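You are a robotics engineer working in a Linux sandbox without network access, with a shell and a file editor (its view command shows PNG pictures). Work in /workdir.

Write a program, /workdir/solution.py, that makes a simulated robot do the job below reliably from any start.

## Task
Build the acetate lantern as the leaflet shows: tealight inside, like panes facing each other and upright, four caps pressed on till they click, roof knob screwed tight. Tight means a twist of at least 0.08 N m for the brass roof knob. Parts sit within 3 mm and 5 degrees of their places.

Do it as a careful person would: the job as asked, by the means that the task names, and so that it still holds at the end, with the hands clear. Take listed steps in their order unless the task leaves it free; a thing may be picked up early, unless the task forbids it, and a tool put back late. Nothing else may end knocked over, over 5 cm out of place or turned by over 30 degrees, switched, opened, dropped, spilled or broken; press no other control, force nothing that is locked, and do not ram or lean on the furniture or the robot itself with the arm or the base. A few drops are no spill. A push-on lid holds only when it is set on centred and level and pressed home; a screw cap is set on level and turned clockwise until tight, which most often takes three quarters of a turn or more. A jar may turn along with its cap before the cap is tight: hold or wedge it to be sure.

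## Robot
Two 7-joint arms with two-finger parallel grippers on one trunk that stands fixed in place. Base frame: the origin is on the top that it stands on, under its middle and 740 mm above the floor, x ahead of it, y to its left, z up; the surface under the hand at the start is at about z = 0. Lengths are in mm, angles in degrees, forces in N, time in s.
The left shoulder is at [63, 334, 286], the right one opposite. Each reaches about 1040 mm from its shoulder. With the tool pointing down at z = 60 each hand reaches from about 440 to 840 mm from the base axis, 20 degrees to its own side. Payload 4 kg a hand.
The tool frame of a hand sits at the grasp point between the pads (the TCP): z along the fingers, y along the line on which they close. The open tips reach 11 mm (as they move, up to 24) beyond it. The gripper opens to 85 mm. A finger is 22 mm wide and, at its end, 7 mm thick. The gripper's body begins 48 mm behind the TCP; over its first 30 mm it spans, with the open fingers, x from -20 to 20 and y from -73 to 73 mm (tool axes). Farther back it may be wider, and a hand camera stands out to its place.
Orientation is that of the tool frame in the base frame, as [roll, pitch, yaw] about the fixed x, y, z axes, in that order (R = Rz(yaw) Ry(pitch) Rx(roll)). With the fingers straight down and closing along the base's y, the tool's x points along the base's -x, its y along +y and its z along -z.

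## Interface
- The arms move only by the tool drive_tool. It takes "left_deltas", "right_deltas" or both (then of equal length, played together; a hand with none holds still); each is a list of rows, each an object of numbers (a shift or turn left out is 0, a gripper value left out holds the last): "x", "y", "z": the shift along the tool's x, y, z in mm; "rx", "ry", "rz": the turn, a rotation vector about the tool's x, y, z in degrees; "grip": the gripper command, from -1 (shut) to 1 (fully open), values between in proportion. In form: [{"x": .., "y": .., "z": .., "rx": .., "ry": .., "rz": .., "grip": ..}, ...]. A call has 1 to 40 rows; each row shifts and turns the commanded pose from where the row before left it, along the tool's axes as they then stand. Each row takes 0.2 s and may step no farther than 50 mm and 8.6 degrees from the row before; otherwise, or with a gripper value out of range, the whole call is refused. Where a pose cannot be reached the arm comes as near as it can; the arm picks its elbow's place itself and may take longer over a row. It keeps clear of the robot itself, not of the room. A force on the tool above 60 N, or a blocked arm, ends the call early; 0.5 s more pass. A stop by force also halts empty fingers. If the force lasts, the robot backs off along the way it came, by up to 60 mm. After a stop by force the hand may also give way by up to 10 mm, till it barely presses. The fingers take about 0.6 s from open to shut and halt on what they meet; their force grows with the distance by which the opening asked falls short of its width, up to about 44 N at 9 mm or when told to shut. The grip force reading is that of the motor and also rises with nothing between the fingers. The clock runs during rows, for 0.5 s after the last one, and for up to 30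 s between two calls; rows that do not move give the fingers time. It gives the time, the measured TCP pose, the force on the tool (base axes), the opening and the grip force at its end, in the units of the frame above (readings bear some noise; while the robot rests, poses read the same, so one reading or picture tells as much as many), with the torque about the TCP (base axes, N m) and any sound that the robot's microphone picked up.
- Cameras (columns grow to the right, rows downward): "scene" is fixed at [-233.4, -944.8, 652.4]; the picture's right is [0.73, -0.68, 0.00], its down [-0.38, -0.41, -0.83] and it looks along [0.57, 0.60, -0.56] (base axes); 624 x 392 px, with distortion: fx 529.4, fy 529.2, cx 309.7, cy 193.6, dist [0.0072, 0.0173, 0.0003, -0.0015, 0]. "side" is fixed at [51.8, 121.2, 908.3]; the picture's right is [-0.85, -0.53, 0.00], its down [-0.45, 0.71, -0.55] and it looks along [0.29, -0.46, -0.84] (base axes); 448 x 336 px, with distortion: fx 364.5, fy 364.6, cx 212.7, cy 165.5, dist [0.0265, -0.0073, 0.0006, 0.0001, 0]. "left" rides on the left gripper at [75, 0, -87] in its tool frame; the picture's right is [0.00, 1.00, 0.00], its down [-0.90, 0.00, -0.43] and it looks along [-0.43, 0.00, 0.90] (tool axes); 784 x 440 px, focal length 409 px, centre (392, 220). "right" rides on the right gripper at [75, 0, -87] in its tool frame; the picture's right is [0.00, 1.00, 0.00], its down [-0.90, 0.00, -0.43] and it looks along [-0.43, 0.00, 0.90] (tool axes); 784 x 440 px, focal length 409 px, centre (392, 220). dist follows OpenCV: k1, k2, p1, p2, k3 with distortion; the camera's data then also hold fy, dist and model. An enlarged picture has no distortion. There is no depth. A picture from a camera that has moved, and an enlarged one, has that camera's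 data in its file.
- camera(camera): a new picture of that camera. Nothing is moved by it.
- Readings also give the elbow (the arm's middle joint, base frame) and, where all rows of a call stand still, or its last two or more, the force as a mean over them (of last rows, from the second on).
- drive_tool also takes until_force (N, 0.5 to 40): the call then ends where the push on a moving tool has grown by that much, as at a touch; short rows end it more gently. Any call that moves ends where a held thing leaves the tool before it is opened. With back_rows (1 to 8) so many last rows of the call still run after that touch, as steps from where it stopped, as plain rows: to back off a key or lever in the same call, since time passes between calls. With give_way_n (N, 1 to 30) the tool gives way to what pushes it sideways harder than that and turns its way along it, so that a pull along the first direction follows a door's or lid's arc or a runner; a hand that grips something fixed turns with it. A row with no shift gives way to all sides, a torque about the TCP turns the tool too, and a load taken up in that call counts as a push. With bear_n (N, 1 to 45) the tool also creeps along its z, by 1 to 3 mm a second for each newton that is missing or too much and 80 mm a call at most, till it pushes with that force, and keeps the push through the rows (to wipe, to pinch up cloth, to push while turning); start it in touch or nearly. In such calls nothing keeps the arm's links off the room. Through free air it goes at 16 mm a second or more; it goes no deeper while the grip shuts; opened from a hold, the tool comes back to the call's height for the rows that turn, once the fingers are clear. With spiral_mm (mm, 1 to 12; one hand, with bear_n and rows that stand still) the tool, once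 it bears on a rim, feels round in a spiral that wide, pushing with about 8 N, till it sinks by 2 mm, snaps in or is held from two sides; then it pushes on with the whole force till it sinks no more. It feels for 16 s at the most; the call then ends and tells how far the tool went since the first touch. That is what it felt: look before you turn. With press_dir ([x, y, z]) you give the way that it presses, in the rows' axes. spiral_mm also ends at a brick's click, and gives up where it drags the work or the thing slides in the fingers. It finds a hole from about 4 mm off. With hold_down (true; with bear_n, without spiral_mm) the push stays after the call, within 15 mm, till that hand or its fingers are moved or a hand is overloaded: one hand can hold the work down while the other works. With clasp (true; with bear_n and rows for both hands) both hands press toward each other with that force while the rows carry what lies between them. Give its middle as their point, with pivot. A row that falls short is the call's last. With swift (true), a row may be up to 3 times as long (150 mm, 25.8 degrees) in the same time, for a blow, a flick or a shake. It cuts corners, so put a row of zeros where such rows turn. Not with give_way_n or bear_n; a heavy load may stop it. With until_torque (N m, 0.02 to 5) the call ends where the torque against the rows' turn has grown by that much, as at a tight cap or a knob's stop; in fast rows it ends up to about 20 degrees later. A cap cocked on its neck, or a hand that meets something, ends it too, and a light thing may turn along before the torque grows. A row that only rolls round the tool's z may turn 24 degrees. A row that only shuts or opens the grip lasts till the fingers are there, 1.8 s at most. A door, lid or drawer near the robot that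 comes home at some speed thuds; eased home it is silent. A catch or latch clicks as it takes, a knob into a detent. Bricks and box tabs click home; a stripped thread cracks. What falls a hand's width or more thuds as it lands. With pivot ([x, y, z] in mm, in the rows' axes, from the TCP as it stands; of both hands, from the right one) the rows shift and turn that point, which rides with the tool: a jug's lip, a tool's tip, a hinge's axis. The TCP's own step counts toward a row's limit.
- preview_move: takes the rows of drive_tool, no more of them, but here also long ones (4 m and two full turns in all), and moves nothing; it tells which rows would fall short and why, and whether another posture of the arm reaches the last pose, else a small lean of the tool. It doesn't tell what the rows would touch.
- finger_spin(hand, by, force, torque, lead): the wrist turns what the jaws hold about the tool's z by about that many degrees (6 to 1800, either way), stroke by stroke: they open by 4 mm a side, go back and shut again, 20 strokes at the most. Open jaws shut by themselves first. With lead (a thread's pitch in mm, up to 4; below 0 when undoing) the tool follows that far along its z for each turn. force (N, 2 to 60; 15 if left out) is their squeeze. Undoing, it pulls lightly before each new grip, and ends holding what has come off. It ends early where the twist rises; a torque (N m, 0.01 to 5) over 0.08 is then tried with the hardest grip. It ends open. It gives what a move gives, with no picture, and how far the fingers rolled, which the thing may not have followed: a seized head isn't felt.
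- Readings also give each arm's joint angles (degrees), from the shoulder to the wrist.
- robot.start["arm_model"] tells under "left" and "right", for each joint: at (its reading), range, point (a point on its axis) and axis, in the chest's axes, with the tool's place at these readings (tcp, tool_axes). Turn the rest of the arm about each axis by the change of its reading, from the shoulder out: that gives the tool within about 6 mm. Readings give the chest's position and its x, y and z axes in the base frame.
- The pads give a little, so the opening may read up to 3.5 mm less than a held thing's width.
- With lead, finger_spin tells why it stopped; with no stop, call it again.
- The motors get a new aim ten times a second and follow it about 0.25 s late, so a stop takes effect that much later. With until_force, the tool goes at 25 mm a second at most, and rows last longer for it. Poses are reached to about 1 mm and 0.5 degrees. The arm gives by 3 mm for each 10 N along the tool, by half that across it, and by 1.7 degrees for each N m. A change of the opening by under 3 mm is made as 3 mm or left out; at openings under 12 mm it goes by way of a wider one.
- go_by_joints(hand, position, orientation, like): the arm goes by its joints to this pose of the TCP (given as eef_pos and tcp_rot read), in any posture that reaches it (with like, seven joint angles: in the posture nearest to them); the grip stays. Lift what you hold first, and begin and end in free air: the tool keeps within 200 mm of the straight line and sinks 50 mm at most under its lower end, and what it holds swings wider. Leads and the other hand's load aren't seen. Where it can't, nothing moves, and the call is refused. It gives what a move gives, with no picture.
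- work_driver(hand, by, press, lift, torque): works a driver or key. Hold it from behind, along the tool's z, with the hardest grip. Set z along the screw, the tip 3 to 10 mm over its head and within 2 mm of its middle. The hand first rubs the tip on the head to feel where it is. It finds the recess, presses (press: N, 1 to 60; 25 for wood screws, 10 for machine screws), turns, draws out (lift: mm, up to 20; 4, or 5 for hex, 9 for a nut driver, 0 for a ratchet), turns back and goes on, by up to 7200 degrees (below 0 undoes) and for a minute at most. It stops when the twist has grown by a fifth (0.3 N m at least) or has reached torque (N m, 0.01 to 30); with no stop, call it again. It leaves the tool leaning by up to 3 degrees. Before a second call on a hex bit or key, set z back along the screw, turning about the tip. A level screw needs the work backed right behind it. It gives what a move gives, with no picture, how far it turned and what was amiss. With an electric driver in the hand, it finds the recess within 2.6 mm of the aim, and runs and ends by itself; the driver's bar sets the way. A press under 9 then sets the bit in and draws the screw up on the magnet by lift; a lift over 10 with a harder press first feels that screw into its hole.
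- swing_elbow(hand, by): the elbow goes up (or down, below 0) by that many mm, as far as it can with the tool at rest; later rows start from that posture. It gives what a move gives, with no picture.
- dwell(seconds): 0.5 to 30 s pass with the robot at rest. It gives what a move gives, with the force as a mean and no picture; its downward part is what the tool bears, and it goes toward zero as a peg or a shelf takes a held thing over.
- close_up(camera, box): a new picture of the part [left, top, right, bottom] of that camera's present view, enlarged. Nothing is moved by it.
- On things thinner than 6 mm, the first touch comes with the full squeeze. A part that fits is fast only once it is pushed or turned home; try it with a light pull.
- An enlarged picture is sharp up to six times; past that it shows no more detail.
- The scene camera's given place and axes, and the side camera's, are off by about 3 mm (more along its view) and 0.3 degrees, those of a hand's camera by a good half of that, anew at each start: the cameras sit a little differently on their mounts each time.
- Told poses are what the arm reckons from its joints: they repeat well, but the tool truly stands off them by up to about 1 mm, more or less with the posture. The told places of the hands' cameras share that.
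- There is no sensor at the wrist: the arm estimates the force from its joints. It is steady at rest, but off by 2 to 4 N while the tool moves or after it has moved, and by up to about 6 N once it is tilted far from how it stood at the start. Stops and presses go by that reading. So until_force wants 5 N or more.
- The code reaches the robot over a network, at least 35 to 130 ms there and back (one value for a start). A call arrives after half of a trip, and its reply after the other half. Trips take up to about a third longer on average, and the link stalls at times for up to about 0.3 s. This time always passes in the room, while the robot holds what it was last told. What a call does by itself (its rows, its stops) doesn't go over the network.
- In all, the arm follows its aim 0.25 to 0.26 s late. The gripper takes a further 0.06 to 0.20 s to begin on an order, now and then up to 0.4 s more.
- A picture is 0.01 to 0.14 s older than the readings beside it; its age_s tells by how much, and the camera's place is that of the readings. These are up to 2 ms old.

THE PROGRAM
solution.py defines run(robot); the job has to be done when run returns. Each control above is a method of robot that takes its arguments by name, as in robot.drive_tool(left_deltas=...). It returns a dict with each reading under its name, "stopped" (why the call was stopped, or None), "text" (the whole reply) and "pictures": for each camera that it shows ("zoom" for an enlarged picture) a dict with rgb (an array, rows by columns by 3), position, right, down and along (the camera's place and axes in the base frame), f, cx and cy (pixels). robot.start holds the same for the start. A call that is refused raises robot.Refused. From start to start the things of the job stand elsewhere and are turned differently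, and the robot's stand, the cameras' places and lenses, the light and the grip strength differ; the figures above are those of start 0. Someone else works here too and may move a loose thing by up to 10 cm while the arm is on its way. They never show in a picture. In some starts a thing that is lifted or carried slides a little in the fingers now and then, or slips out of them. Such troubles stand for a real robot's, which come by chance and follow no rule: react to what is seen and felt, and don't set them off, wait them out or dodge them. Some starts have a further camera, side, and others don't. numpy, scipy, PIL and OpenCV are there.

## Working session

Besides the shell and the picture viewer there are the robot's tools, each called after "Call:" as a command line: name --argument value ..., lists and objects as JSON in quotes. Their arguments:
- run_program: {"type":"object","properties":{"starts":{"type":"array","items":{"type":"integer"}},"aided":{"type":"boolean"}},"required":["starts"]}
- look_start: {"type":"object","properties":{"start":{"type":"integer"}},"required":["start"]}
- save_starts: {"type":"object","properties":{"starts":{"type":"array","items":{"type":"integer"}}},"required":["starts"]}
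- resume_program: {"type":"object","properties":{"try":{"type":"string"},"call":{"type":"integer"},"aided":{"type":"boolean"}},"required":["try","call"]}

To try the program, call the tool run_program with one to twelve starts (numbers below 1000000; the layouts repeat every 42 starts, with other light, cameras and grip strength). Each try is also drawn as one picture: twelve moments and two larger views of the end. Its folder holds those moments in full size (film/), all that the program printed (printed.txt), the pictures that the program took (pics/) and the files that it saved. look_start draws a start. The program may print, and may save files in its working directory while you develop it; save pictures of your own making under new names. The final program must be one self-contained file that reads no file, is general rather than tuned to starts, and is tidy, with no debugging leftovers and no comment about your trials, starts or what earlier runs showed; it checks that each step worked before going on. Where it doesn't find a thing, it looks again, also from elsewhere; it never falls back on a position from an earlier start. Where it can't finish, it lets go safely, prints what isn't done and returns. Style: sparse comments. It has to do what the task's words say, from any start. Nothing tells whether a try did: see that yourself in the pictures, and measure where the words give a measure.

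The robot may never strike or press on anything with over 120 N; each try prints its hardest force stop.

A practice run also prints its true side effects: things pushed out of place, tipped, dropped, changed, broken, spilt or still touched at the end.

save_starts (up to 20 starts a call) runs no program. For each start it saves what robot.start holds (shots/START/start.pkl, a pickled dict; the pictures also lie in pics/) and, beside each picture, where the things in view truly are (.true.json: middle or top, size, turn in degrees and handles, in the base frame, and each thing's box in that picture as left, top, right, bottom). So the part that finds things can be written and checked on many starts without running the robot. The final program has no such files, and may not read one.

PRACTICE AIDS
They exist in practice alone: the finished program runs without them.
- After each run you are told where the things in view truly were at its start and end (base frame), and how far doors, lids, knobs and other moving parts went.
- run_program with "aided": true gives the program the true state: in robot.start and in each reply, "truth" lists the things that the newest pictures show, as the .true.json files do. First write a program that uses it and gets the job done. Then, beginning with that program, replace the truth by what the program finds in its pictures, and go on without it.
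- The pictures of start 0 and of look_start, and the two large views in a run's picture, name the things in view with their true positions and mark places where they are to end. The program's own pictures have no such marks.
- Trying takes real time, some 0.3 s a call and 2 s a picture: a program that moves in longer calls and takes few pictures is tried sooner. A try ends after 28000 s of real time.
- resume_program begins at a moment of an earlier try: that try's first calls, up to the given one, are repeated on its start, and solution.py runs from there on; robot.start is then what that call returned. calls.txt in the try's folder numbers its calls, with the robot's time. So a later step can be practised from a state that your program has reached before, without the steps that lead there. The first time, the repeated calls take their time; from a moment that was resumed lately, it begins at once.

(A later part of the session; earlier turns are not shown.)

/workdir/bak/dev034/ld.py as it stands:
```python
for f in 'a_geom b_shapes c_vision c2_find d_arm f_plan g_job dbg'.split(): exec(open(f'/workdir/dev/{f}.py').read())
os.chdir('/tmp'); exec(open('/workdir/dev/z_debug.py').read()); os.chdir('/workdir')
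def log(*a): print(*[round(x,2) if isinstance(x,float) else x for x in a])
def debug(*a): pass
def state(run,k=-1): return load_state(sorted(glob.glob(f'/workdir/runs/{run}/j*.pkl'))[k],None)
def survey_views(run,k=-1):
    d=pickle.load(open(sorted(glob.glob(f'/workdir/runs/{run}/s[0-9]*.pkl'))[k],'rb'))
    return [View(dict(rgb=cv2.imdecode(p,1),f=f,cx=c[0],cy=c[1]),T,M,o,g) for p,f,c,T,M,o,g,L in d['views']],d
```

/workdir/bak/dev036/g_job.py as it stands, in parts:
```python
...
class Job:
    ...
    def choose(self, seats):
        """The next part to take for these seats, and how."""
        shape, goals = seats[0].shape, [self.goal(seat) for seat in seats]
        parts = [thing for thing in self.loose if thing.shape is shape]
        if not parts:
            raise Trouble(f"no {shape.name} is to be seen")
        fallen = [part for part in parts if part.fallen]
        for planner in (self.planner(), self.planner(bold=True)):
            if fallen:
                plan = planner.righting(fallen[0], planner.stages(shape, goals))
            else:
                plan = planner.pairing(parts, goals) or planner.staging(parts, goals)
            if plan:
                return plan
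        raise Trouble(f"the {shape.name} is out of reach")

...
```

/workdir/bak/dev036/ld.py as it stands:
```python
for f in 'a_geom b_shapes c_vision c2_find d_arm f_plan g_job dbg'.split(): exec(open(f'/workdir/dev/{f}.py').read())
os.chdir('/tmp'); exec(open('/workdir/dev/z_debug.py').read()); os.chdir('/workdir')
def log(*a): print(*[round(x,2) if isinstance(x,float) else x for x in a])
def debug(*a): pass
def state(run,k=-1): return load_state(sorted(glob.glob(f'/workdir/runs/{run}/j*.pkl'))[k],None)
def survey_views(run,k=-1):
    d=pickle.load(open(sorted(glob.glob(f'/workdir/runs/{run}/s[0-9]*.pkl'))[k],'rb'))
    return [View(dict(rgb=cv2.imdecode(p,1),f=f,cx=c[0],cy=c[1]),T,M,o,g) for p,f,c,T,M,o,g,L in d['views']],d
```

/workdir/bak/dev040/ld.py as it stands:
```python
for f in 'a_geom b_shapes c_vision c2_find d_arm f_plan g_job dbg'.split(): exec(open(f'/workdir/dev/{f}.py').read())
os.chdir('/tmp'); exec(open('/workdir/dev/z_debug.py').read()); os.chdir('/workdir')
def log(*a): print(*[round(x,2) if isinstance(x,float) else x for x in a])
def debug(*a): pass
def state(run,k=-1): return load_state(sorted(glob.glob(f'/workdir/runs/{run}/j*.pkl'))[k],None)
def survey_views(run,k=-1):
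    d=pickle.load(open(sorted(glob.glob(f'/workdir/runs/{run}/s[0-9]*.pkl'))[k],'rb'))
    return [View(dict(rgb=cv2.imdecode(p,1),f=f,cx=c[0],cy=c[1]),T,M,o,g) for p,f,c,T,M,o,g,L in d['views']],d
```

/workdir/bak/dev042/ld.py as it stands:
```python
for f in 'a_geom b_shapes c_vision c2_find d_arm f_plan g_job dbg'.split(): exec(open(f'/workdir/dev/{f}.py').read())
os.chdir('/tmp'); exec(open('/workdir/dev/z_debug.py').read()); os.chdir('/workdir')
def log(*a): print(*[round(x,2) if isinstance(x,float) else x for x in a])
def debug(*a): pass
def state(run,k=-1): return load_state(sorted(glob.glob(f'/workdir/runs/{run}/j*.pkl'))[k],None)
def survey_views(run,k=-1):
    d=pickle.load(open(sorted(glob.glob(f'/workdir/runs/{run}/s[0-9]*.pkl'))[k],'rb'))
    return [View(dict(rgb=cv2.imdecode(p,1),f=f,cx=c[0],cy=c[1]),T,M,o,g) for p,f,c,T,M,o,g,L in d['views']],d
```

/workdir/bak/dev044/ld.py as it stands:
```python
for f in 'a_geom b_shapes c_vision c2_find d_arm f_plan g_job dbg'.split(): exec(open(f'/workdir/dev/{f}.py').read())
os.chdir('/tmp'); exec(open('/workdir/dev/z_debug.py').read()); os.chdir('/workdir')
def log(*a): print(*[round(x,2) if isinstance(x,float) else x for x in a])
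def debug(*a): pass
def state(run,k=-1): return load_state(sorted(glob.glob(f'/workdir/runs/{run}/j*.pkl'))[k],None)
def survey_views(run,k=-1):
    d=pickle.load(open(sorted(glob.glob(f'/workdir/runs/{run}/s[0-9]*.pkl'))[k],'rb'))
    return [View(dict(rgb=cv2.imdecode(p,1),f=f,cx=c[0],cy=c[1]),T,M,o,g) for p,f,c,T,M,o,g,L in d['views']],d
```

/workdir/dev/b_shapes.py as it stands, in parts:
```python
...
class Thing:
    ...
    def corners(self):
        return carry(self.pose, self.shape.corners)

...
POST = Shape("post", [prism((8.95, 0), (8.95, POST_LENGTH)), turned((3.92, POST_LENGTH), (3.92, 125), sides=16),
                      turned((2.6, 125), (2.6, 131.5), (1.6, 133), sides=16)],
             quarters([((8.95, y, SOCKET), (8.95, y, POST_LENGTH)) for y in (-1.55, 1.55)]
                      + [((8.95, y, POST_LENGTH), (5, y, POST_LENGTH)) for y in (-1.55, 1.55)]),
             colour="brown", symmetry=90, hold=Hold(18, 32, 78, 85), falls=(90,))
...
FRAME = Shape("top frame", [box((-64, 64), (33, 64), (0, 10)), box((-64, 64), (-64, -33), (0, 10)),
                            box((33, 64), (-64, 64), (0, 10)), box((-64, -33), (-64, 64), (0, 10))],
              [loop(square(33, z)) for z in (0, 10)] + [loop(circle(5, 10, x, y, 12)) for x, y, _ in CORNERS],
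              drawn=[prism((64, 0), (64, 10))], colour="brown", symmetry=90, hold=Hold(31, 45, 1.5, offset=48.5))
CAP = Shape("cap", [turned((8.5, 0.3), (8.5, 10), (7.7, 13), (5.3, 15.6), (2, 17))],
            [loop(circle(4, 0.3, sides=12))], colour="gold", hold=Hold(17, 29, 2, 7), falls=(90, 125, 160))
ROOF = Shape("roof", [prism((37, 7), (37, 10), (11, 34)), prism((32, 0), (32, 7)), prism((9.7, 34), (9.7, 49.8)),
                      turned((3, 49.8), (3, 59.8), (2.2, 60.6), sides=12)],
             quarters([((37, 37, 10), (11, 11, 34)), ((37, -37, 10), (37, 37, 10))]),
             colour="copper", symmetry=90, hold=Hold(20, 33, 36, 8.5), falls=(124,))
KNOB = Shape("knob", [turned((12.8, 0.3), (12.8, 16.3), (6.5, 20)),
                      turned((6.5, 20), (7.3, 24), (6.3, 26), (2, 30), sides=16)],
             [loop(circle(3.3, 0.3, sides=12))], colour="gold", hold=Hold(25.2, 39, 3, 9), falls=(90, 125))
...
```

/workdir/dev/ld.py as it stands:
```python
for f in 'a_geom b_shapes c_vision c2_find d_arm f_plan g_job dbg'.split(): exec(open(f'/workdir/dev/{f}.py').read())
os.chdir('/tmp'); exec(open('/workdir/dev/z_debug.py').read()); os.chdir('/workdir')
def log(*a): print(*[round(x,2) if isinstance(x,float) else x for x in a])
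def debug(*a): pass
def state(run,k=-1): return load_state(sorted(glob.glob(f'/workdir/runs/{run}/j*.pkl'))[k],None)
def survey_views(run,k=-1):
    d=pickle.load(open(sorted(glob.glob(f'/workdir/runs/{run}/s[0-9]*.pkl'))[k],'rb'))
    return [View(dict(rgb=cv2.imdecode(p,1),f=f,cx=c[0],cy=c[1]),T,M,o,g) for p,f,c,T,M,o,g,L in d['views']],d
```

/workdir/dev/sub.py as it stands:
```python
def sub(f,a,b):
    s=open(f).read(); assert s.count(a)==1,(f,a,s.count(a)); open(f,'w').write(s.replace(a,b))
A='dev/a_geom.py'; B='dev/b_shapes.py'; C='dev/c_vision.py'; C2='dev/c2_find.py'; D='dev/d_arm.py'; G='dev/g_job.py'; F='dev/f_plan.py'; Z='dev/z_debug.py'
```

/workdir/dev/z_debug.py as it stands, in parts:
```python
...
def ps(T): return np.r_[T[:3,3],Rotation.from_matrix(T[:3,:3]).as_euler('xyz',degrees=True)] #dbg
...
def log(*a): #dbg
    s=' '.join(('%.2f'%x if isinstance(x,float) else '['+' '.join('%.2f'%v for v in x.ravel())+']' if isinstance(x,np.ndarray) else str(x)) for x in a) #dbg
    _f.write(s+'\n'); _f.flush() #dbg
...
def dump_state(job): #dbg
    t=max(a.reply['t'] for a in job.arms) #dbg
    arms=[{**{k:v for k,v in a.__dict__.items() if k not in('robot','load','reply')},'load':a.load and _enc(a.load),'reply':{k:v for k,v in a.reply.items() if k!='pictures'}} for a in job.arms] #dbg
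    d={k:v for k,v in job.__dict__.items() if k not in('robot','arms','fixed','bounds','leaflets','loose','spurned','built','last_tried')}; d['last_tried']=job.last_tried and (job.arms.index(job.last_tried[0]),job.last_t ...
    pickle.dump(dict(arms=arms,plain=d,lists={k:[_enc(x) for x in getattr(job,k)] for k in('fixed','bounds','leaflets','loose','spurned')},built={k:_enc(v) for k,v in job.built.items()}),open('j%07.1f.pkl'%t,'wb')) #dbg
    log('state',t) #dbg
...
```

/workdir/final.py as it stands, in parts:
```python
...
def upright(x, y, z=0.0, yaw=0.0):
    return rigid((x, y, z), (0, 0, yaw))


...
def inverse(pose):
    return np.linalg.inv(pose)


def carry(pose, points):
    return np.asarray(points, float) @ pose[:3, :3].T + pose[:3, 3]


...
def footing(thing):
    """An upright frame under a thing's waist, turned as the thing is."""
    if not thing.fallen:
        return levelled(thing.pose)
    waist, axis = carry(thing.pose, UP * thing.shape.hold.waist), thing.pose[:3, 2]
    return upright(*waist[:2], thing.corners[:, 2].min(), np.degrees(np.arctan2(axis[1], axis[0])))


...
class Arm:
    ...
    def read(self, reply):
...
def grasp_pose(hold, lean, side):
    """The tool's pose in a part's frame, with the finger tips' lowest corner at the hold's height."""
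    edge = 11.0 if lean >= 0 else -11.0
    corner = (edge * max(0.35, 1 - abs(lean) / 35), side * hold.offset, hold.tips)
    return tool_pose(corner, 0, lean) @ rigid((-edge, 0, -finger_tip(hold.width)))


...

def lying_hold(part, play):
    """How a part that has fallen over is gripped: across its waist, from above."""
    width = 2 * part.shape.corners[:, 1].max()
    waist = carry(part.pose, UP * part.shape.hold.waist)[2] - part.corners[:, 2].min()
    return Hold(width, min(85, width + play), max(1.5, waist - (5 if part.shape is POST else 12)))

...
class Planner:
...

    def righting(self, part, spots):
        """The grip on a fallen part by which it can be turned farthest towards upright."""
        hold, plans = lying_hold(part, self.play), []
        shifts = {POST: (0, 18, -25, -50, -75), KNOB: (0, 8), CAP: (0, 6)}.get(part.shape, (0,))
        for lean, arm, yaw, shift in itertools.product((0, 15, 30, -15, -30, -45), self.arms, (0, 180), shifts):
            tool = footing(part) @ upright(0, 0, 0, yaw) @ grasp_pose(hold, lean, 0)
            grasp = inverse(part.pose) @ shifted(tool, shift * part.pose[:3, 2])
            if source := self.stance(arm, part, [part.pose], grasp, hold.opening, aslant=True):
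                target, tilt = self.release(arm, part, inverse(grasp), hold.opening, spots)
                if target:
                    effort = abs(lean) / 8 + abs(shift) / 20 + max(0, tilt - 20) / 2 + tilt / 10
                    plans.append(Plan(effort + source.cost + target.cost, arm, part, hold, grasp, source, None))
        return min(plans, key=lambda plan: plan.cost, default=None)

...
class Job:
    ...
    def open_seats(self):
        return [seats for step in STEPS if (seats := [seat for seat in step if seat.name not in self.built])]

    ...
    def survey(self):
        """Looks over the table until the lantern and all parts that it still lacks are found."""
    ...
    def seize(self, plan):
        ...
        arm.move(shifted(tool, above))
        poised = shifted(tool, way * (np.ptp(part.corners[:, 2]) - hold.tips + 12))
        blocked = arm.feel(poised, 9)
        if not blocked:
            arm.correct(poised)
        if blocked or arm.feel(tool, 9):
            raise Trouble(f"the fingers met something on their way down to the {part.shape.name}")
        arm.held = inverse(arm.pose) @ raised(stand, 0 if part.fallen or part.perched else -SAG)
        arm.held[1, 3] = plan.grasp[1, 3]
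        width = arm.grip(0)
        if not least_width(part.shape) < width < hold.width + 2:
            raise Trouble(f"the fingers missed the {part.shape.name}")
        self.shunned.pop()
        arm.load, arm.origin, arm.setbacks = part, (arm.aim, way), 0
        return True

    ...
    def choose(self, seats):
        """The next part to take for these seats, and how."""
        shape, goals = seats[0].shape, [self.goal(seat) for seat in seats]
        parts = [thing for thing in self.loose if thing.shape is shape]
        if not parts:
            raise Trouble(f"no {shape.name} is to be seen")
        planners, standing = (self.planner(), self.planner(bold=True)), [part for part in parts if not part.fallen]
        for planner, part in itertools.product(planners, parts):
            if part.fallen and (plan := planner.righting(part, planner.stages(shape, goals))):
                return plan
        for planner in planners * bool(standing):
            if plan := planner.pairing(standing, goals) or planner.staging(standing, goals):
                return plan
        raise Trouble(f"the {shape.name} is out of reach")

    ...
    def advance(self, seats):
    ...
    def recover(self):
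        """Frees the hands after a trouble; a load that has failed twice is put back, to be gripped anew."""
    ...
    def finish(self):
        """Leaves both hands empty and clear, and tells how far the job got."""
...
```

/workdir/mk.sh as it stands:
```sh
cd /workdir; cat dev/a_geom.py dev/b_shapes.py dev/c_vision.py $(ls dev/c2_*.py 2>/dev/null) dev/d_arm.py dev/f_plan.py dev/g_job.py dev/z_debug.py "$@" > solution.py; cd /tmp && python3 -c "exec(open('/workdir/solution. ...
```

```bash
cd /workdir; cat > /tmp/e.py <<'E'
exec(open('dev/sub.py').read())
sub(F,'''def lying_hold(part, play):
    """How a part that has fallen over is gripped: across its waist, from above."""
    width = 2 * part.shape.corners[:, 1].max()
''','''def lying_hold(part, play, yaw):
    """How a part that has fallen over is gripped: at its waist, from above, with the hand turned by yaw against it."""
    width = 2 * abs(carry(inverse(footing(part) @ upright(0, 0, 0, yaw)), part.corners)[:, 1]).max()
''')
sub(F,'''    def righting(self, part, spots):
        """The grip on a fallen part by which it can be turned farthest towards upright."""
        hold, plans = lying_hold(part, self.play), []
        shifts = {POST: (0, 18, -25, -50, -75), KNOB: (0, 8), CAP: (0, 6)}.get(part.shape, (0,))
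        for lean, arm, yaw, shift in itertools.product((0, 15, 30, -15, -30, -45), self.arms, (0, 180), shifts):
''','''    def righting(self, part, spots, skew):
        """The grip on a fallen part, skew degrees from square, by which it can be turned farthest towards upright."""
        yaws, plans = sorted({skew, -skew, 180 + skew, 180 - skew}), []
        shifts = {POST: (0, 18, -25, -50, -75), KNOB: (0, 8), CAP: (0, 6)}.get(part.shape, (0,))
        for lean, arm, yaw, shift in itertools.product((0, 15, -15, 30, -30, 45, -45), self.arms, yaws, shifts):
            hold = lying_hold(part, self.play, yaw)
''')
sub(G,'''        for planner, part in itertools.product(planners, parts):
            if part.fallen and (plan := planner.righting(part, planner.stages(shape, goals))):
                return plan
''','''        fallen = [part for part in parts if part.fallen]
        spots = [planner.stages(shape, goals) for planner in planners * bool(fallen)]
        for skew in (0, 10) if shape is POST else (0, 25, 45):
            for (planner, stages), part in itertools.product(zip(planners, spots), fallen):
                if plan := planner.righting(part, stages, skew):
                    return plan
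''')
sub(G,"arm.held[1, 3] = plan.grasp[1, 3]","arm.held[1, 3] = inverse(plan.grasp)[1, 3]")
E
python3 /tmp/e.py; grep -n "lying_hold\|righting(" dev/[a-g]_*.py dev/c2*.py dev/z*.py; cat > dev/t30.py <<'E'
exec(open('/workdir/dev/ld.py').read())
job=state('044_start326',-1)
t0=time.time()
p=job.choose(job.open_seats()[0]); print(p.arm.name,p.cost,p.hold,ps(p.grasp),p.goal,ps(p.source.pose),p.source.way,time.time()-t0)
for s in (FRAME,ROOF,CAP):
    g=grasp_pose(s.hold,15,1);print(g[1,3],inverse(g)[1,3])
E
python3 dev/t30.py; sed -n '/^class Thing/,/^def /p' dev/b_shapes.py; grep -n "def least_width" -A6 dev/*.py
```

```text
dev/f_plan.py:50:def lying_hold(part, play, yaw):
dev/f_plan.py:189:    def righting(self, part, spots, skew):
dev/f_plan.py:194:            hold = lying_hold(part, self.play, yaw)
dev/g_job.py:582:                if plan := planner.righting(part, stages, skew):
right 28.678341407527306 Hold(width=np.float64(30.555037102426468), opening=np.float64(46.55503710242647), tips=1.5, waist=0.0, offset=0.0) [ -13.02   -5.33   20.43 -146.6   -39.86  -22.91] None [ 201.34 -426.18   12.84   75.11   90.      0.  ] [-0.18 -0.98  1.  ] 1.984567642211914
48.5 48.5
2.947060146883219e-15 -4.457737900767495e-15
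2.959464441165756e-15 -4.358167980800161e-16
class Thing:
    def __init__(self, shape, pose):
        self.shape, self.pose = shape, pose

    @property
    def place(self):
        return self.pose[:3, 3]

    @property
    def middle(self):
        return carry(self.pose, UP * self.shape.height / 2)

    @property
    def corners(self):
        return carry(self.pose, self.shape.corners)

    @property
    def fallen(self):
        return bool(self.pose[2, 2] < 0.9)

    @property
    def perched(self):
        """Whether a loose part stands on the lantern, where its height and slant are open."""
        return bool(self.place[2] > 12 and not self.fallen)

    def distance(self, points):
        local = carry(inverse(self.pose), points)
        return np.min([solid.distance(local) for solid in self.shape.solids], axis=0)

    def hides(self, points, eye, margin):
        back = inverse(self.pose)
        local, eye = carry(back, points), carry(back, eye)
        return np.any([solid.hides(local, eye, margin) for solid in self.shape.solids], axis=0)


PITCH = 48.0            # posts and panes stand this far from the lantern's middle
DECK = 25.0             # top of the base
SOCKET = 12.0           # depth of a post's socket
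POST_LENGTH = 114.0     # without its pin
EAVES = DECK - SOCKET + POST_LENGTH
CORNERS = np.array(quarters((PITCH, PITCH, 0)))

BASE = Shape("base", [prism((67.8, 5), (67.8, DECK)), turned((22.3, DECK), (22.3, 32.3))],
             [loop(circle(19.8, 32.3))] + [loop(square(9.7, DECK, x, y)) for x, y, _ in CORNERS],
             colour="brown", symmetry=90, hold=Hold(44.6, 58, 26.5))
TEALIGHT = Shape("tealight", [turned((18, 0), (19, 1), (19, 18.8), (18, 20)),
                              turned((3.2, 20), (4.6, 24.5), (3.2, 31), (0.7, 36), sides=12)],
                 colour="white", hold=Hold(38, 52, 9.5, 10), falls=(90, 140))
POST = Shape("post", [prism((8.95, 0), (8.95, POST_LENGTH)), turned((3.92, POST_LENGTH), (3.92, 125), sides=16),
                      turned((2.6, 125), (2.6, 131.5), (1.6, 133), sides=16)],
             quarters([((8.95, y, SOCKET), (8.95, y, POST_LENGTH)) for y in (-1.55, 1.55)]
                      + [((8.95, y, POST_LENGTH), (5, y, POST_LENGTH)) for y in (-1.55, 1.55)]),
             colour="brown", symmetry=90, hold=Hold(18, 32, 78, 85), falls=(90,))
PANE_BARS = [((-42.25, 42.25), (0, 11)), ((-42.25, 42.25), (90, 101)),
             ((-42.25, -31.3), (0, 101)), ((31.3, 42.25), (0, 101))]
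PANES = {colour: Shape(colour + " pane", [box((-42.25, 42.25), (-0.95, 0.95), (0, 101))],
                       [loop([(x, y, z) for x, z in ((-31.3, 11), (31.3, 11), (31.3, 90), (-31.3, 90))])
                        for y in (-0.95, 0.95)],
                       painted=[box(xs, (-0.95, 0.95), zs) for xs, zs in PANE_BARS],
                       colour=colour, symmetry=180, hold=Hold(2, 20, 68)) for colour in ("green", "red")}
FRAME = Shape("top frame", [box((-64, 64), (33, 64), (0, 10)), box((-64, 64), (-64, -33), (0, 10)),
                            box((33, 64), (-64, 64), (0, 10)), box((-64, -33), (-64, 64), (0, 10))],
              [loop(square(33, z)) for z in (0, 10)] + [loop(circle(5, 10, x, y, 12)) for x, y, _ in CORNERS],
              drawn=[prism((64, 0), (64, 10))], colour="brown", symmetry=90, hold=Hold(31, 45, 1.5, offset=48.5))
CAP = Shape("cap", [turned((8.5, 0.3), (8.5, 10), (7.7, 13), (5.3, 15.6), (2, 17))],
            [loop(circle(4, 0.3, sides=12))], colour="gold", hold=Hold(17, 29, 2, 7), falls=(90, 125, 160))
ROOF = Shape("roof", [prism((37, 7), (37, 10), (11, 34)), prism((32, 0), (32, 7)), prism((9.7, 34), (9.7, 49.8)),
                      turned((3, 49.8), (3, 59.8), (2.2, 60.6), sides=12)],
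             quarters([((37, 37, 10), (11, 11, 34)), ((37, -37, 10), (37, 37, 10))]),
             colour="copper", symmetry=90, hold=Hold(20, 33, 36, 8.5), falls=(124,))
KNOB = Shape("knob", [turned((12.8, 0.3), (12.8, 16.3), (6.5, 20)),
                      turned((6.5, 20), (7.3, 24), (6.3, 26), (2, 30), sides=16)],
             [loop(circle(3.3, 0.3, sides=12))], colour="gold", hold=Hold(25.2, 39, 3, 9), falls=(90, 125))
POST_RACK = Shape("post rack", [box((-91.6, 91.6), (-21.8, 21.8), (0, 21.7))], colour="pine", symmetry=180)
PANE_RACK = Shape("pane rack", [box((-89.8, 89.8), (-50.9, 50.9), (0, 20))], colour="pine", symmetry=180)
TOPS = {BASE: DECK, FRAME: 10.0, POST_RACK: 21.7, PANE_RACK: 20.0}
# what a rack holds, its slots, and the least merit of a find in one
RACKS = {POST_RACK: ([POST], [upright(x, 0, 6) for x in (-69, -23, 23, 69)], 0.6),
         PANE_RACK: (list(PANES.values()), [upright(x, 0, 5, 90) for x in (-72, -24, 24, 72)], 0.38)}
ARM_BASE = Shape("arm base", [turned((58, 0), (58, 340), sides=12)])
UPPER_ARM = Shape("upper arm", [turned((73, 240), (73, 720), sides=12)])     # with the room that the arms keep apart
POLE = Shape("pole", [Solid([circle(24, z, 26 - 0.26 * z, sides=8) for z in (100, 700)]),
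                      box((-130, 76), (-27, 27), (85, 106)), turned((51, 0), (51, 42), (42, 58), sides=12),
                      turned((28, 58), (28, 85), sides=8)])
WALLS = Shape("walls", [box((735, 900), (-900, 900), (0, 900)), box((-100, 900), (735, 900), (0, 900))])


def leaflet(y0, y1):
dev/d_arm.py:5:def least_width(shape):
dev/d_arm.py-6-    """The fingers read less than this only when they do not hold the part."""
dev/d_arm.py-7-    return max(shape.hold.width - 4.5, 0.7)
dev/d_arm.py-8-
dev/d_arm.py-9-
dev/d_arm.py-10-class Arm:
dev/d_arm.py-11-    """One arm: its reach, its commanded pose, its moves and its camera."""
```

```bash
cd /workdir; grep -v "cand \|lantern \[\|^state" runs/044_start327/log.txt | grep -B8 -A8 "TROUBLE" | cut -c1-200; grep -n "slide\|places" -A1 runs/044_start324/log.txt | cut -c1-160 | head; cat resume.txt; cat callat.sh; grep -n "1270\.\|124[0-9]\." runs/044_start326/calls.txt | cut -c1-120; cat dev/z_debug.py | head -80
```

```text
lower 10.50 False [-0.05 1.10 10.68 -0.04 -0.11 -0.05] [-0.30 0.80 1.20]
lower 2.50 False [0.62 0.55 3.18 -0.13 -0.11 -0.09] [0.20 0.10 2.10]
lower -6 False [0.98 0.40 -0.51 -0.04 -0.31 -0.05] [0.40 0.10 7.70]
  6 lantern base 1.00 [-0.26 0.04 0.16 0.00 -0.00 -0.08]
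  8 check tealight 1.00 0.84 [0.17 0.26 -0.82] [1.00 0.94 0.94]
== post 4 right 22 8.50 [0.00 0.00 1.00] t 80.20
SHORT ['left hand out of reach, approached as far as the arm can: row 1 (row 1: the arm would meet the other arm; short by 7.0 mm and 0.0 degrees)'] [63.90 61.60 -50.20 45.90 54.40 66.70 -32.90]
STOP out of reach
TROUBLE the left arm did not get there (out of reach)
SHORT ['left hand out of reach, approached as far as the arm can: row 1 (row 1: the arm would meet the other arm; short by 10.0 mm and 0.0 degrees)'] [63.90 61.60 -50.20 45.90 54.40 66.70 -32.90]
STOP out of reach
STOCK missing [] []
== post 1 left -15 11.30 [0.00 0.00 1.00] t 154.00
  9 take post 0.85 0.67 [-0.94 0.09 -0.44 -0.00 0.00 1.66] [1.05 1.05]
grip 17.90 err [0.05 -0.16 -0.65 -0.11 0.00 0.03] [-0.30 -0.10 0.30] t 203.50
  10 lantern base 1.00 [-0.82 1.84 0.26 0.00 0.00 0.05]
lower 21.00 False [-0.45 0.59 20.26 0.19 0.10 -0.12] [-0.80 1.60 -0.50]
53:   places [13.80 -15.71 -42.17 25.00 20.70 -34.69 -28.67 -0.00 13.98 -34.69 -28.67 25.00 inf -8.73 -23.43 -0.00 15.65 42.17 -15.71 -0.00 15.88 4.16 -24.65 25
54:== slide base [252.27 -347.23 0.00 -0.00 -0.00 80.43] [291.24 -369.73 0.00 -0.00 -0.00 105.43] left -15
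55-elbow 46.70 [-7.30 8.90 46.70 82.20 -6.20 91.60 7.60]
042_start312
STEPS.pop(5)
done=set(); _descend=Fitting.descend
def descend(self,aside):
    sh=self.part.shape
    if sh in (ROOF,KNOB) and sh not in done:
        done.add(sh)
        _descend(self,(4,1.5) if sh is ROOF else (0,0))
        self.arm.ease(); self.arm.load=None; self.arm.grip(self.arm.width+12)
        raise Trouble('injected '+sh.name)
    _descend(self,aside)
Fitting.descend=descend
for attempt in range(6):
    try:
        job.recover(); job.work()
        break
    except Trouble as t: log('TROUBLE',t); dump_state(job)
job.finish()
# usage: callat.sh run pattern  -> the call numbers at which the states before matching lines were saved
grep -v cand runs/$1/log.txt | awk -v p="$2" '/^state/{t=$2} $0~p{print t, $0}' | cut -c1-60 | while read t rest; do echo "$(awk -v t=$t '($2-t)^2<0.003{n=$1} END{print n}' runs/$1/calls.txt) t=$t $rest"; done
767:767 1240.1 s camera
768:768 1242.2 s drive_tool
769:769 1243.5 s dwell
770:770 1243.7 s camera
771:771 1245.9 s drive_tool
772:772 1247.2 s dwell
773:773 1247.5 s camera
776:776 1270.5 s dwell
777:777 1270.8 s close_up


import pickle, time, os, glob, warnings #dbg
warnings.filterwarnings("ignore", message="Gimbal") #dbg
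np.set_printoptions(precision=2, suppress=True, linewidth=170) #dbg
def ps(T): return np.r_[T[:3,3],Rotation.from_matrix(T[:3,:3]).as_euler('xyz',degrees=True)] #dbg
_n=[0]; _f=open('log.txt','w') #dbg
def log(*a): #dbg
    s=' '.join(('%.2f'%x if isinstance(x,float) else '['+' '.join('%.2f'%v for v in x.ravel())+']' if isinstance(x,np.ndarray) else str(x)) for x in a) #dbg
    _f.write(s+'\n'); _f.flush() #dbg
def debug(tag,views,things,others,*info): #dbg
    views=views if isinstance(views,list) else [views] #dbg
    for k,view in enumerate(views): #dbg
        _n[0]+=1 #dbg
        pickle.dump(dict(tag=tag,png=cv2.imencode('.png',view.rgb)[1],f=view.f,c=view.centre+.5,tool=view.tool,mount=inverse(view.tool)@view.camera,opening=view.opening,grey=view.grey,things=[(t.shape.name,t.pose) for t in things],others=[(t.shape.name,t.pose) for t in others if t not in things]),open('d%03d.pkl'%_n[0],'wb')) #dbg
    log(' ',_n[0],tag,things[0].shape.name if things else '',*info) #dbg
_s=[0] #dbg
def dump_survey(views,job): #dbg
    _s[0]+=1 #dbg
    pickle.dump(dict(views=[(cv2.imencode('.png',v.rgb)[1],v.f,v.centre+.5,v.tool,inverse(v.tool)@v.camera,v.opening,v.grey,[(t.shape.name,t.pose) for t in v.nearby[1:]]) for v in views],built={k:(t.shape.name,t.pose) for k,t in job.built.items()},loads=[a.load.shape.name for a in job.arms if a.load]),open('s%02d.pkl'%_s[0],'wb')) #dbg
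def _shapes(): return {s.name:s for s in [v for v in globals().values() if isinstance(v,Shape)]+list(PANES.values())} #dbg
def _enc(t): return (t.shape.name,t.pose,np.ptp(t.shape.corners[:,1])) #dbg
def _dec(e): return leaflet(e[1][1,3]-e[2]/2,e[1][1,3]+e[2]/2) if e[0]=='leaflet' else Thing(_shapes()[e[0]],e[1]) #dbg
def dump_state(job): #dbg
    t=max(a.reply['t'] for a in job.arms) #dbg
    arms=[{**{k:v for k,v in a.__dict__.items() if k not in('robot','load','reply')},'load':a.load and _enc(a.load),'reply':{k:v for k,v in a.reply.items() if k!='pictures'}} for a in job.arms] #dbg
    d={k:v for k,v in job.__dict__.items() if k not in('robot','arms','fixed','bounds','leaflets','loose','spurned','built','last_tried')}; d['last_tried']=job.last_tried and (job.arms.index(job.last_tried[0]),job.last_tried[1].name) #dbg
    pickle.dump(dict(arms=arms,plain=d,lists={k:[_enc(x) for x in getattr(job,k)] for k in('fixed','bounds','leaflets','loose','spurned')},built={k:_enc(v) for k,v in job.built.items()}),open('j%07.1f.pkl'%t,'wb')) #dbg
    log('state',t) #dbg
def load_state(f,robot): #dbg
    d=pickle.load(open(f,'rb')); job=Job.__new__(Job); job.robot=robot; job.__dict__.update(d['plain']); job.arms=[] #dbg
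    for k,v in d['lists'].items(): setattr(job,k,[_dec(e) for e in v]) #dbg
    job.built={k:_dec(e) for k,e in d['built'].items()} #dbg
    for e in d['arms']: #dbg
        a=Arm.__new__(Arm); a.__dict__.update({k:v for k,v in e.items() if k!='parked'}); a.robot=robot; a.load=e['load'] and _dec(e['load']); job.arms.append(a) #dbg
    lt=job.__dict__.get('last_tried'); job.last_tried=lt and (job.arms[lt[0]],next(s for st in STEPS for s in st if s.name==lt[1])) #dbg
    return job #dbg
def resumed(robot): #dbg
    if robot.start['t']<1: return False #dbg
    cfg=open('/workdir/resume.txt').read() #dbg
    folder,code=cfg.split('\n',1) #dbg
    f=min(glob.glob('/workdir/runs/%s/j*.pkl'%folder),key=lambda f:abs(float(os.path.basename(f)[1:-4])-robot.start['t'])) #dbg
    log('resume',f,robot.start['t']) #dbg
    exec(code,dict(globals(),job=load_state(f,robot),robot=robot)) #dbg
    return True #dbg
_drive=Arm.drive; _inject=dict(at=None,when=None) #dbg
def _dropping(self,poses,opening=None,**options): #dbg
    if self.load and _inject['at'] is None and _inject['when']: #dbg
        d=_inject['when'](self); _inject['at']=self.reply['t']+d if d is not None else np.inf #dbg
    if not self.load: _inject['at']=None #dbg
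    if self.load and _inject['at'] is not None and self.reply['t']+0.2*len(poses)>_inject['at']: #dbg
        k=int(np.clip((_inject['at']-self.reply['t'])/0.2,0,len(poses)-1)); part=self.load #dbg
        rows=self.rows(poses[:min(k+2,40)]); rows[min(k,len(rows)-1)]['grip']=float((self.width+9)/42.5-1) #dbg
        self.read(self.robot.drive_tool(**{self.name+'_deltas':rows},**options)); self.aim=self.pose #dbg
        log('INJECT',part.shape.name,part.place,'t',self.reply['t']); self.load=None; _inject['at']=None #dbg
        self.read(self.robot.dwell(seconds=1)); self.opening=0 #dbg
        raise Trouble(f"the {part.shape.name} slipped out of the {self.name} hand") #dbg
    return _drive(self,poses,opening,**options) #dbg
Arm.drive=_dropping #dbg
def scripted(robot): #dbg
    if not os.path.exists('/workdir/script.txt'): return False #dbg
    exec(open('/workdir/script.txt').read(),dict(globals(),robot=robot,rng=np.random.default_rng(int(abs(robot.start['left_eef_pos'][0]*robot.start['right_eef_pos'][2]*100))))) #dbg
    return True #dbg
```

```bash
cd /workdir; cat dev/d_arm.py
```

```text
# ---------------------------------------------------------------- arms

def least_width(shape):
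    """The fingers read less than this only when they do not hold the part."""
    return max(shape.hold.width - 4.5, 0.7)


class Arm:
    """One arm: its reach, its commanded pose, its moves and its camera."""

    def __init__(self, robot, name):
        self.robot, self.name = robot, name
        model = robot.start["arm_model"][name]
        points = np.array(model["point"]) + robot.start["chest position"]
        self.shoulder = np.array([*points[0][:2], points[1][2]])
        self.upper, self.fore = norm(points[3] - points[1]), norm(points[5] - points[3])
        self.reach_of_hand = norm(np.array(model["tcp"]) - model["point"][5])
        self.sense = -np.sign(model["axis"][0][2])
        self.outward = np.sign(self.shoulder[1])
        self.load, self.held = None, None       # what the fingers hold, and its pose in the tool's frame
        self.origin, self.setbacks = None, 0    # where the load was taken, and how often it has failed since
        self.clicked, self.opening = False, 85
        self.read(robot.start)
        self.aim, self.mount, self.grey = self.pose, MOUNT, None
        self.calibrate(robot.start["pictures"][name])

    def read(self, reply):
        self.reply = reply
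        self.pose = rigid(reply[self.name + "_eef_pos"])
        self.pose[:3, :3] = Rotation.from_euler("xyz", reply[self.name + "_tcp_rot"], degrees=True).as_matrix()
        self.width = reply[self.name + "_width"]
        self.joints = reply[self.name + "_joint angles"]
        self.force = np.array(reply[self.name + "_ft_force"]) #dbg
        self.clicked |= bool(re.search("heard:.*(snap|click)", reply["text"]))
        for m in re.findall("heard:.*", reply["text"]): log("HEARD", m, "t", reply["t"]) #dbg
        if self.load:
            self.load.pose = self.pose @ self.held
        return reply

    def calibrate(self, picture):
        """Finds how the camera sits on its mount from the open fingers' edges."""
        pads, view = Thing(OPEN_PADS, self.pose), View(picture, self.pose, MOUNT, self.width)
        if fit([pads], [view], (1.5, 1.5, 2.5, 0.2, 0.2, 0.2), {0: 4, 1: 4, 2: 6},
               frame=self.pose @ rigid(MOUNT[:3, 3]), nearby=0) > 0.7:
            self.mount = inverse(pads.pose) @ self.pose @ MOUNT

    def look(self, points=None):
        """A picture from the hand's camera, enlarged round the points if any are given."""
        self.read(self.robot.dwell(seconds=0.5))
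        picture = None
        if points is not None:
            local = carry(inverse(self.pose @ self.mount), points)
            pixels = np.clip(PICTURE / 2 + FOCAL * local[:, :2] / np.maximum(local[:, 2:], 1), 0, PICTURE)
            size = PICTURE * max(0.2, ((np.ptp(pixels, axis=0) + 24) / PICTURE).max())
            if size[0] < 0.9 * PICTURE[0]:
                corner = np.clip((pixels.min(0) + pixels.max(0) - size) / 2, 0, PICTURE - size)
                reply = self.robot.close_up(camera=self.name, box=[int(v) for v in (*corner, *(corner + size))])
                picture = reply["pictures"]["zoom"]
        picture = picture or self.robot.camera(camera=self.name)["pictures"][self.name]
        return View(picture, self.pose, self.mount, self.width, self.grey, self.load)

    def posture(self, pose):
        """Joint angles with the elbow straight up, or None beyond the arm's length."""
        wrist = pose[:3, 3] - self.reach_of_hand * pose[:3, 2] - self.shoulder
        span = norm(wrist)
        if not self.upper - self.fore < span < self.upper + self.fore:
            return None
        elbow = np.arccos((span ** 2 - self.upper ** 2 - self.fore ** 2) / (2 * self.upper * self.fore))
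        pitch = np.arccos(wrist[2] / span) - np.arcsin(self.fore * np.sin(elbow) / span)
        heading = np.arctan2(wrist[1], wrist[0])
        m = Rotation.from_euler("ZY", [heading, pitch + elbow]).as_matrix().T @ pose[:3, :3]
        return np.degrees([-heading, pitch, 0, elbow, -np.arctan2(m[1, 2], m[0, 2]),
                           np.arccos(np.clip(m[2, 2], -1, 1)), np.arctan2(-m[2, 1], m[2, 0])])

    def slack(self, pose):
        """Degrees left to the nearest end of a joint's comfortable range; below 0 if out of reach."""
        q = self.posture(pose)
        if q is None:
            return -90.0
        return min(142 - q[3], q[3] - 24, 110 - q[5], q[5] - 14, 152 - abs(q[6]), 135 - abs(q[0]))

    def around(self, heading, radius, height, lean=0.0):
        angle = np.radians(heading)
        return tool_pose((*(self.shoulder[:2] + radius * np.array([np.cos(angle), np.sin(angle)])), height),
                         heading, lean)

    def lookout(self, heading):
        """A pose from which the camera looks straight down on the table."""
        return self.around(heading, 325, 410, -22)

    @property
    def rest(self):
        """A pose with the upper arm upright and the forearm turned away from the other arm."""
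        return self.around(46 * self.outward, 370, 400)

    @property
    def parked(self):
        return norm((self.aim - self.rest)[:3, 3]) < 25

    def rows(self, poses, opening=None):
        rows, before = [], self.aim
        for pose in poses:
            step = inverse(before) @ pose
            rows.append(dict(zip(("x", "y", "z", "rx", "ry", "rz"), map(float, [*step[:3, 3], *turn_of(step)]))))
            before = pose
        if opening is not None:
            rows[0]["grip"] = float(np.clip(opening / 42.5 - 1, -1, 1))
        return rows

    def drive(self, poses, opening=None, **options):
        """Plays the poses as rows; tells why it stopped, or None."""
        self.opening = self.opening if opening is None else opening
        for first in range(0, len(poses), 40):
            batch = poses[first:first + 40]
            reply = self.read(self.robot.drive_tool(**{self.name + "_deltas": self.rows(batch, opening)}, **options))
            stopped = reply["stopped"] or ("out of reach" if "out of reach" in reply["text"] else None)
            if stopped == "out of reach": log("SHORT", re.findall(".*out of reach.*", reply["text"]), np.array(self.joints)) #dbg
            if stopped and "row's line" in stopped:
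                way = batch[-1][:3, 3] - self.aim[:3, 3]
                way /= norm(way) + 1e-9
                self.aim = shifted(batch[-1], way * (way @ (self.pose[:3, 3] - batch[-1][:3, 3])))
            elif stopped:
                log("STOP", stopped) #dbg
                self.aim = self.pose
            else:
                self.aim = batch[-1]
            if self.load and ("left the tool" in (stopped or "") or self.width < least_width(self.load.shape)):
                log("SLIP", self.load.shape.name, self.load.place, "t", reply["t"], "width", self.width) #dbg
                name, self.load = self.load.shape.name, None
                raise Trouble(f"the {name} slipped out of the {self.name} hand")
            if stopped:
                return stopped
        return None

    def settle(self, share):
        """Rows add up small errors, so in free air the aim is drawn towards the measured pose."""
        if norm((self.pose - self.aim)[:3, 3]) > 3: log("MISS", self.name, ps(inverse(self.aim) @ self.pose), np.array(self.joints)) #dbg
        self.aim = blend(self.aim, self.pose, share)

    def follow(self, poses, opening=None):
        """Moves through free air."""
        far = norm((poses[-1] - self.aim)[:3, 3]) > 120
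        if stopped := self.drive(poses, opening):
            kind = Trouble if stopped == "out of reach" else Collision
            raise kind(f"the {self.name} arm did not get there ({stopped})")
        self.settle(0.8 if far else 0.45)

    def move(self, pose, opening=None, step=45.0):
        self.follow(between(self.aim, pose, step), opening)

    def feel(self, pose, force, step=5.0):
        """Moves until it touches something; tells whether it did."""
        return self.drive(between(self.aim, pose, step), until_force=force) is not None

    def correct(self, pose):
        """Takes out what the arm stands off a pose."""
        self.settle(0.8)
        self.move(pose)

    def ease(self):
        """Takes back the push that is left after a touch."""
        if self.pose[2, 3] > self.aim[2, 3] + 0.8:
            self.drive(between(self.aim, at_height(self.aim, self.pose[2, 3] - 0.4)))

    def grip(self, opening):
        self.drive([self.aim], opening)
        return self.width

    def jump(self, pose):
        """Goes to a pose by the joints and so takes up the elbow-up posture."""
        like = self.posture(pose) * [self.sense, 1, 1, 1, self.sense, 1, self.sense]
        angles = Rotation.from_matrix(pose[:3, :3]).as_euler("xyz", degrees=True)
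        with contextlib.suppress(self.robot.Refused):
            self.read(self.robot.go_by_joints(hand=self.name, position=pose[:3, 3].tolist(),
                                              orientation=angles.tolist(), like=like.tolist()))
        self.aim = self.pose

    def straighten(self):
        """Takes back the elbow's drift, which would bring the shoulder's joints to their stops."""
        if abs(self.joints[2]) > 25:
            was = self.joints[2] #dbg
            self.read(self.robot.swing_elbow(hand=self.name, by=300))
            if abs(self.joints[2]) > 45: log("elbow", was, np.array(self.joints)) #dbg
        if abs(self.joints[2]) > 65 and self.aim[2, 3] > 370 and self.slack(self.aim) > 0:
            self.jump(self.aim)

    def eased(self, pose):
        """The nearest pose with the hand upright and the arm half bent."""
        offset = pose[:2, 3] - self.shoulder[:2]
        place = self.shoulder[:2] + offset * np.clip(norm(offset), 380, 460) / norm(offset)
        return tool_pose((*place, pose[2, 3]), yaw_of(pose))

    def arc(self, start, end):
        """Poses that swing round the shoulder from start to end without passing the wrist's stop."""
        def polar(pose):
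            offset = pose[:2, 3] - self.shoulder[:2]
            heading = np.degrees(np.arctan2(offset[1], offset[0]))
            roll = (self.posture(pose) if self.posture(pose) is not None else np.zeros(7))[6]
            twist = wrap(heading - yaw_of(pose) - roll) + roll
            return np.array([heading, norm(offset), pose[2, 3], twist, lean_of(pose)])

        def place(heading, radius, height, twist, lean):
            return tool_pose(self.around(heading, radius, height)[:3, 3], heading - twist, lean)

        a, b = polar(start), polar(end)
        cants = inverse(place(*a)) @ start, inverse(place(*b)) @ end
        for count in range(1, 99):
            poses = [place(*(a + (b - a) * i / count)) @ blend(*cants, i / count) for i in range(count + 1)]
            if abs(b[3] - a[3]) < 30 * count and all(len(between(p, q)) == 1 for p, q in zip(poses, poses[1:])):
                return poses[1:]
        raise Trouble("no way round the shoulder")
```

```bash
cd /workdir; head -32 runs/044_start327/log.txt | grep -v "cand " | cut -c1-200;  grep -v "cand \|lantern \[" runs/044_start327/log.txt | sed -n 1,32p | cut -c1-200; sed -n 44,62p runs/044_start327/calls.txt; grep -l "meet the other arm" runs/04*/log.txt runs/03[5-9]*/log.txt; python3 - <<'E'
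exec(open('/workdir/dev/ld.py').read())
for k in range(4):
    j=state('044_start327',k)
    for a in j.arms: print(k,a.name,a.reply['t'],ps(a.aim),a.parked,a.joints,a.reply[a.name+'_elbow'])
E
```

```text
STOCK missing [] []
state 50.20
== tealight left -22 9.30 [0.00 0.00 1.00] t 34.60
MISS right [0.48 -1.45 3.00 0.20 -0.20 -0.30] [-13.70 8.40 39.30 82.40 -5.50 91.30 6.90]
  1 take tealight 0.99 0.78 [-0.63 -0.71 -1.11 -0.00 -0.00 -0.00] [1.23]
grip 36.70 err [-0.05 0.55 -0.04 -0.10 0.00 -0.00] [0.00 -0.70 1.20] t 99.90
  2 lantern base 0.99 [-0.77 1.77 -0.48 0.00 0.00 -0.03]
lower 16.50 False [-0.32 0.71 17.19 -0.09 -0.20 -0.00] [-0.10 0.90 1.10]
  3 load tealight 0.96 [0.02 -0.07 -0.92 -0.04 0.09 -0.00] [0.96] t 111.70
  4 near base [0.46 -0.53 0.00 0.00 0.00 0.08]
sight [-0.34 0.07 16.08 -0.13 -0.11 -0.09]
lower 10.50 False [-0.05 1.10 10.68 -0.04 -0.11 -0.05] [-0.30 0.80 1.20]
lower 2.50 False [0.62 0.55 3.18 -0.13 -0.11 -0.09] [0.20 0.10 2.10]
lower -6 False [0.98 0.40 -0.51 -0.04 -0.31 -0.05] [0.40 0.10 7.70]
  6 lantern base 1.00 [-0.26 0.04 0.16 0.00 -0.00 -0.08]
  8 check tealight 1.00 0.84 [0.17 0.26 -0.82] [1.00 0.94 0.94]
state 126.90
== post 4 right 22 8.50 [0.00 0.00 1.00] t 80.20
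SHORT ['left hand out of reach, approached as far as the arm can: row 1 (row 1: the arm would meet the other arm; short by 7.0 mm and 0.0 degrees)'] [63.90 61.60 -50.20 45.90 54.40 66.70 -32.90]
STOP out of reach
TROUBLE the left arm did not get there (out of reach)
state 129.40
SHORT ['left hand out of reach, approached as far as the arm can: row 1 (row 1: the arm would meet the other arm; short by 10.0 mm and 0.0 degrees)'] [63.90 61.60 -50.20 45.90 54.40 66.70 -32.90]
STOP out of reach
STOCK missing [] []
state 167.90
== post 1 left -15 11.30 [0.00 0.00 1.00] t 154.00
  9 take post 0.85 0.67 [-0.94 0.09 -0.44 -0.00 0.00 1.66] [1.05 1.05]
grip 17.90 err [0.05 -0.16 -0.65 -0.11 0.00 0.03] [-0.30 -0.10 0.30] t 203.50
  10 lantern base 1.00 [-0.82 1.84 0.26 0.00 0.00 0.05]
lower 21.00 False [-0.45 0.59 20.26 0.19 0.10 -0.12] [-0.80 1.60 -0.50]
  11 load post 0.86 [0.06 0.16 0.24 0.24 -0.31 0.03] [0.86 -0.17 0.45 0.42 0.38 0.38 0.37 0.36 0.35] t 217.90
44 99.9 s drive_tool
45 101.3 s drive_tool
46 104.9 s drive_tool
47 106.0 s dwell
48 106.1 s close_up
49 108.2 s drive_tool
50 110.6 s drive_tool
51 111.7 s dwell
52 111.9 s close_up
53 113.0 s drive_tool
54 115.0 s drive_tool
55 117.1 s drive_tool
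56 117.9 s drive_tool
57 119.0 s drive_tool
58 121.7 s drive_tool
59 122.9 s drive_tool
60 124.0 s dwell
61 124.1 s close_up
62 125.8 s drive_tool
runs/044_start327/log.txt
0 left 34.6 [ 316.51  596.33  400.45 -179.96   -0.04   46.  ] True [-23.7, 7.5, 26.9, 81.8, -3.3, 91.5, 4.3] [110.0, 359.0, 703.0]
0 right 50.2 [222.64 -48.81 410.24 179.6  -22.    59.92] False [42.9, -14.8, -11.4, 103.6, -5.1, 68.8, 6.1] [-16.1, -408.0, 692.0]
1 left 126.9 [ 227.18 -415.64  183.78  179.86  -22.1   -67.4 ] False [63.9, 61.6, -50.2, 45.9, 54.4, 66.7, -32.9] [228.9, 2.9, 490.0]
1 right 80.2 [ 318.02 -595.93  397.6  -179.84    0.16  -45.76] True [-13.7, 8.4, 39.2, 82.4, -5.5, 91.3, 6.8] [122.2, -352.0, 700.9]
2 left 129.4 [ 227.  -415.7  184.3  179.9  -22.2  -67.4] False [63.9, 61.6, -50.2, 45.9, 54.4, 66.7, -32.9] [228.9, 2.9, 490.0]
2 right 80.2 [ 318.02 -595.93  397.6  -179.84    0.16  -45.76] True [-13.7, 8.4, 39.2, 82.4, -5.5, 91.3, 6.8] [122.2, -352.0, 700.9]
3 left 154.0 [ 316.64  595.74  399.87 -179.87   -0.05   45.96] True [-34.1, 7.2, 13.9, 81.9, -1.4, 91.0, 2.0] [102.0, 365.0, 702.9]
3 right 167.9 [ 221.92  -49.05  410.32 -179.92  -21.84   59.92] False [22.5, -15.9, -24.4, 103.0, -12.1, 70.5, 14.5] [-46.9, -381.0, 690.1]
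```

View /workdir/runs/044_start327/film.png

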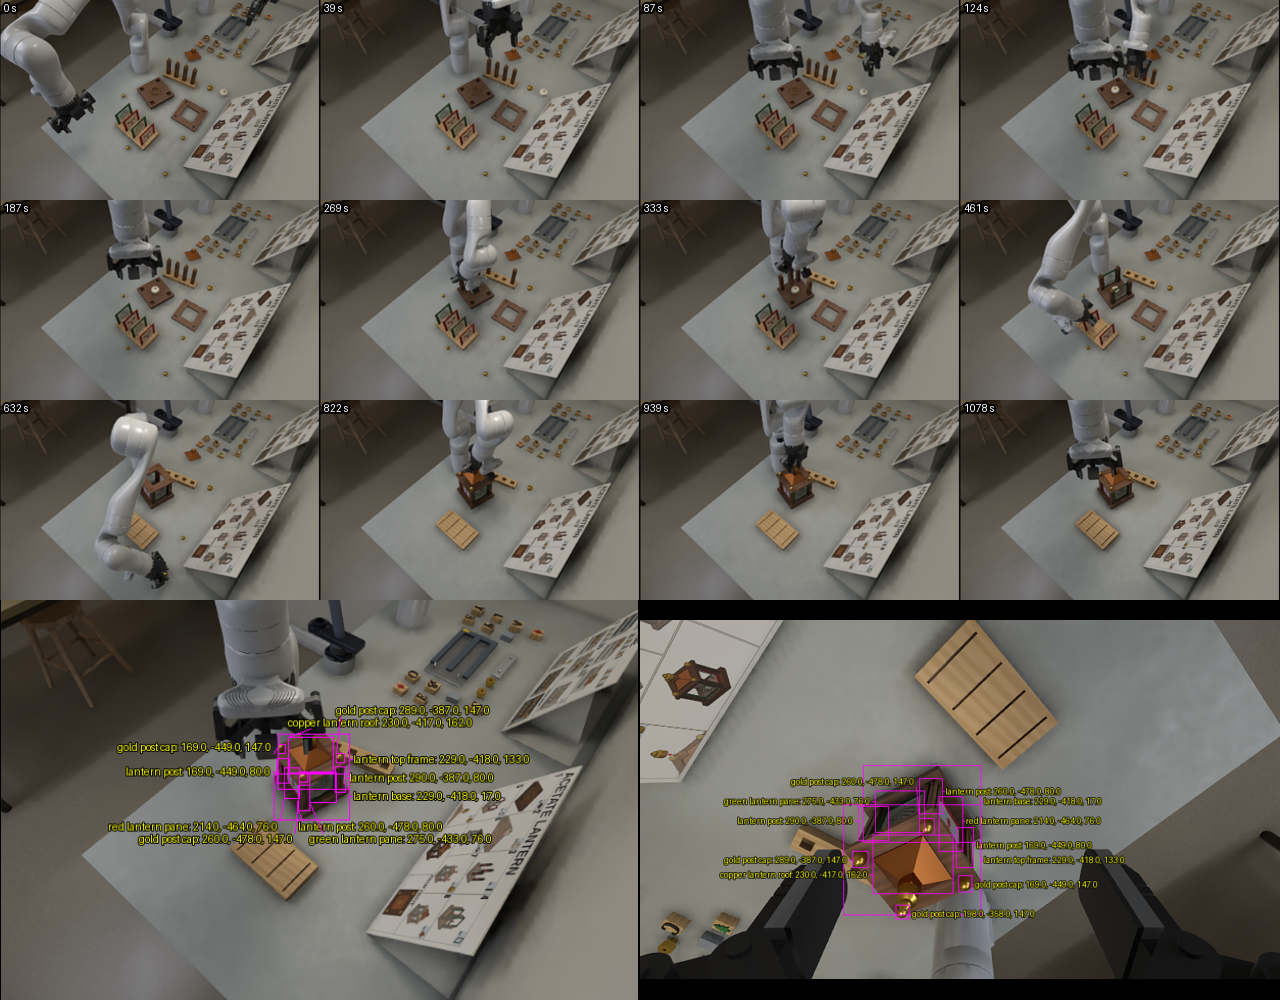

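```bash
cd /workdir; cat > resume.txt <<'E'
044_start326
for attempt in range(6):
    try:
        if attempt:
            job.recover(); job.survey()
        while job.open_seats(): job.advance(job.open_seats()[0])
        break
    except Trouble as t: log('TROUBLE',t); dump_state(job)
job.finish()
E
sed -n 772,782p runs/044_start326/calls.txt; sh mk.sh
```

```text
772 1247.2 s dwell
773 1247.5 s camera
774 1268.2 s drive_tool
775 1269.2 s swing_elbow
776 1270.5 s dwell
777 1270.8 s close_up
778 1275.5 s dwell
779 1276.7 s dwell
780 1277.9 s drive_tool
781 1279.0 s drive_tool
782 1281.8 s drive_tool
```

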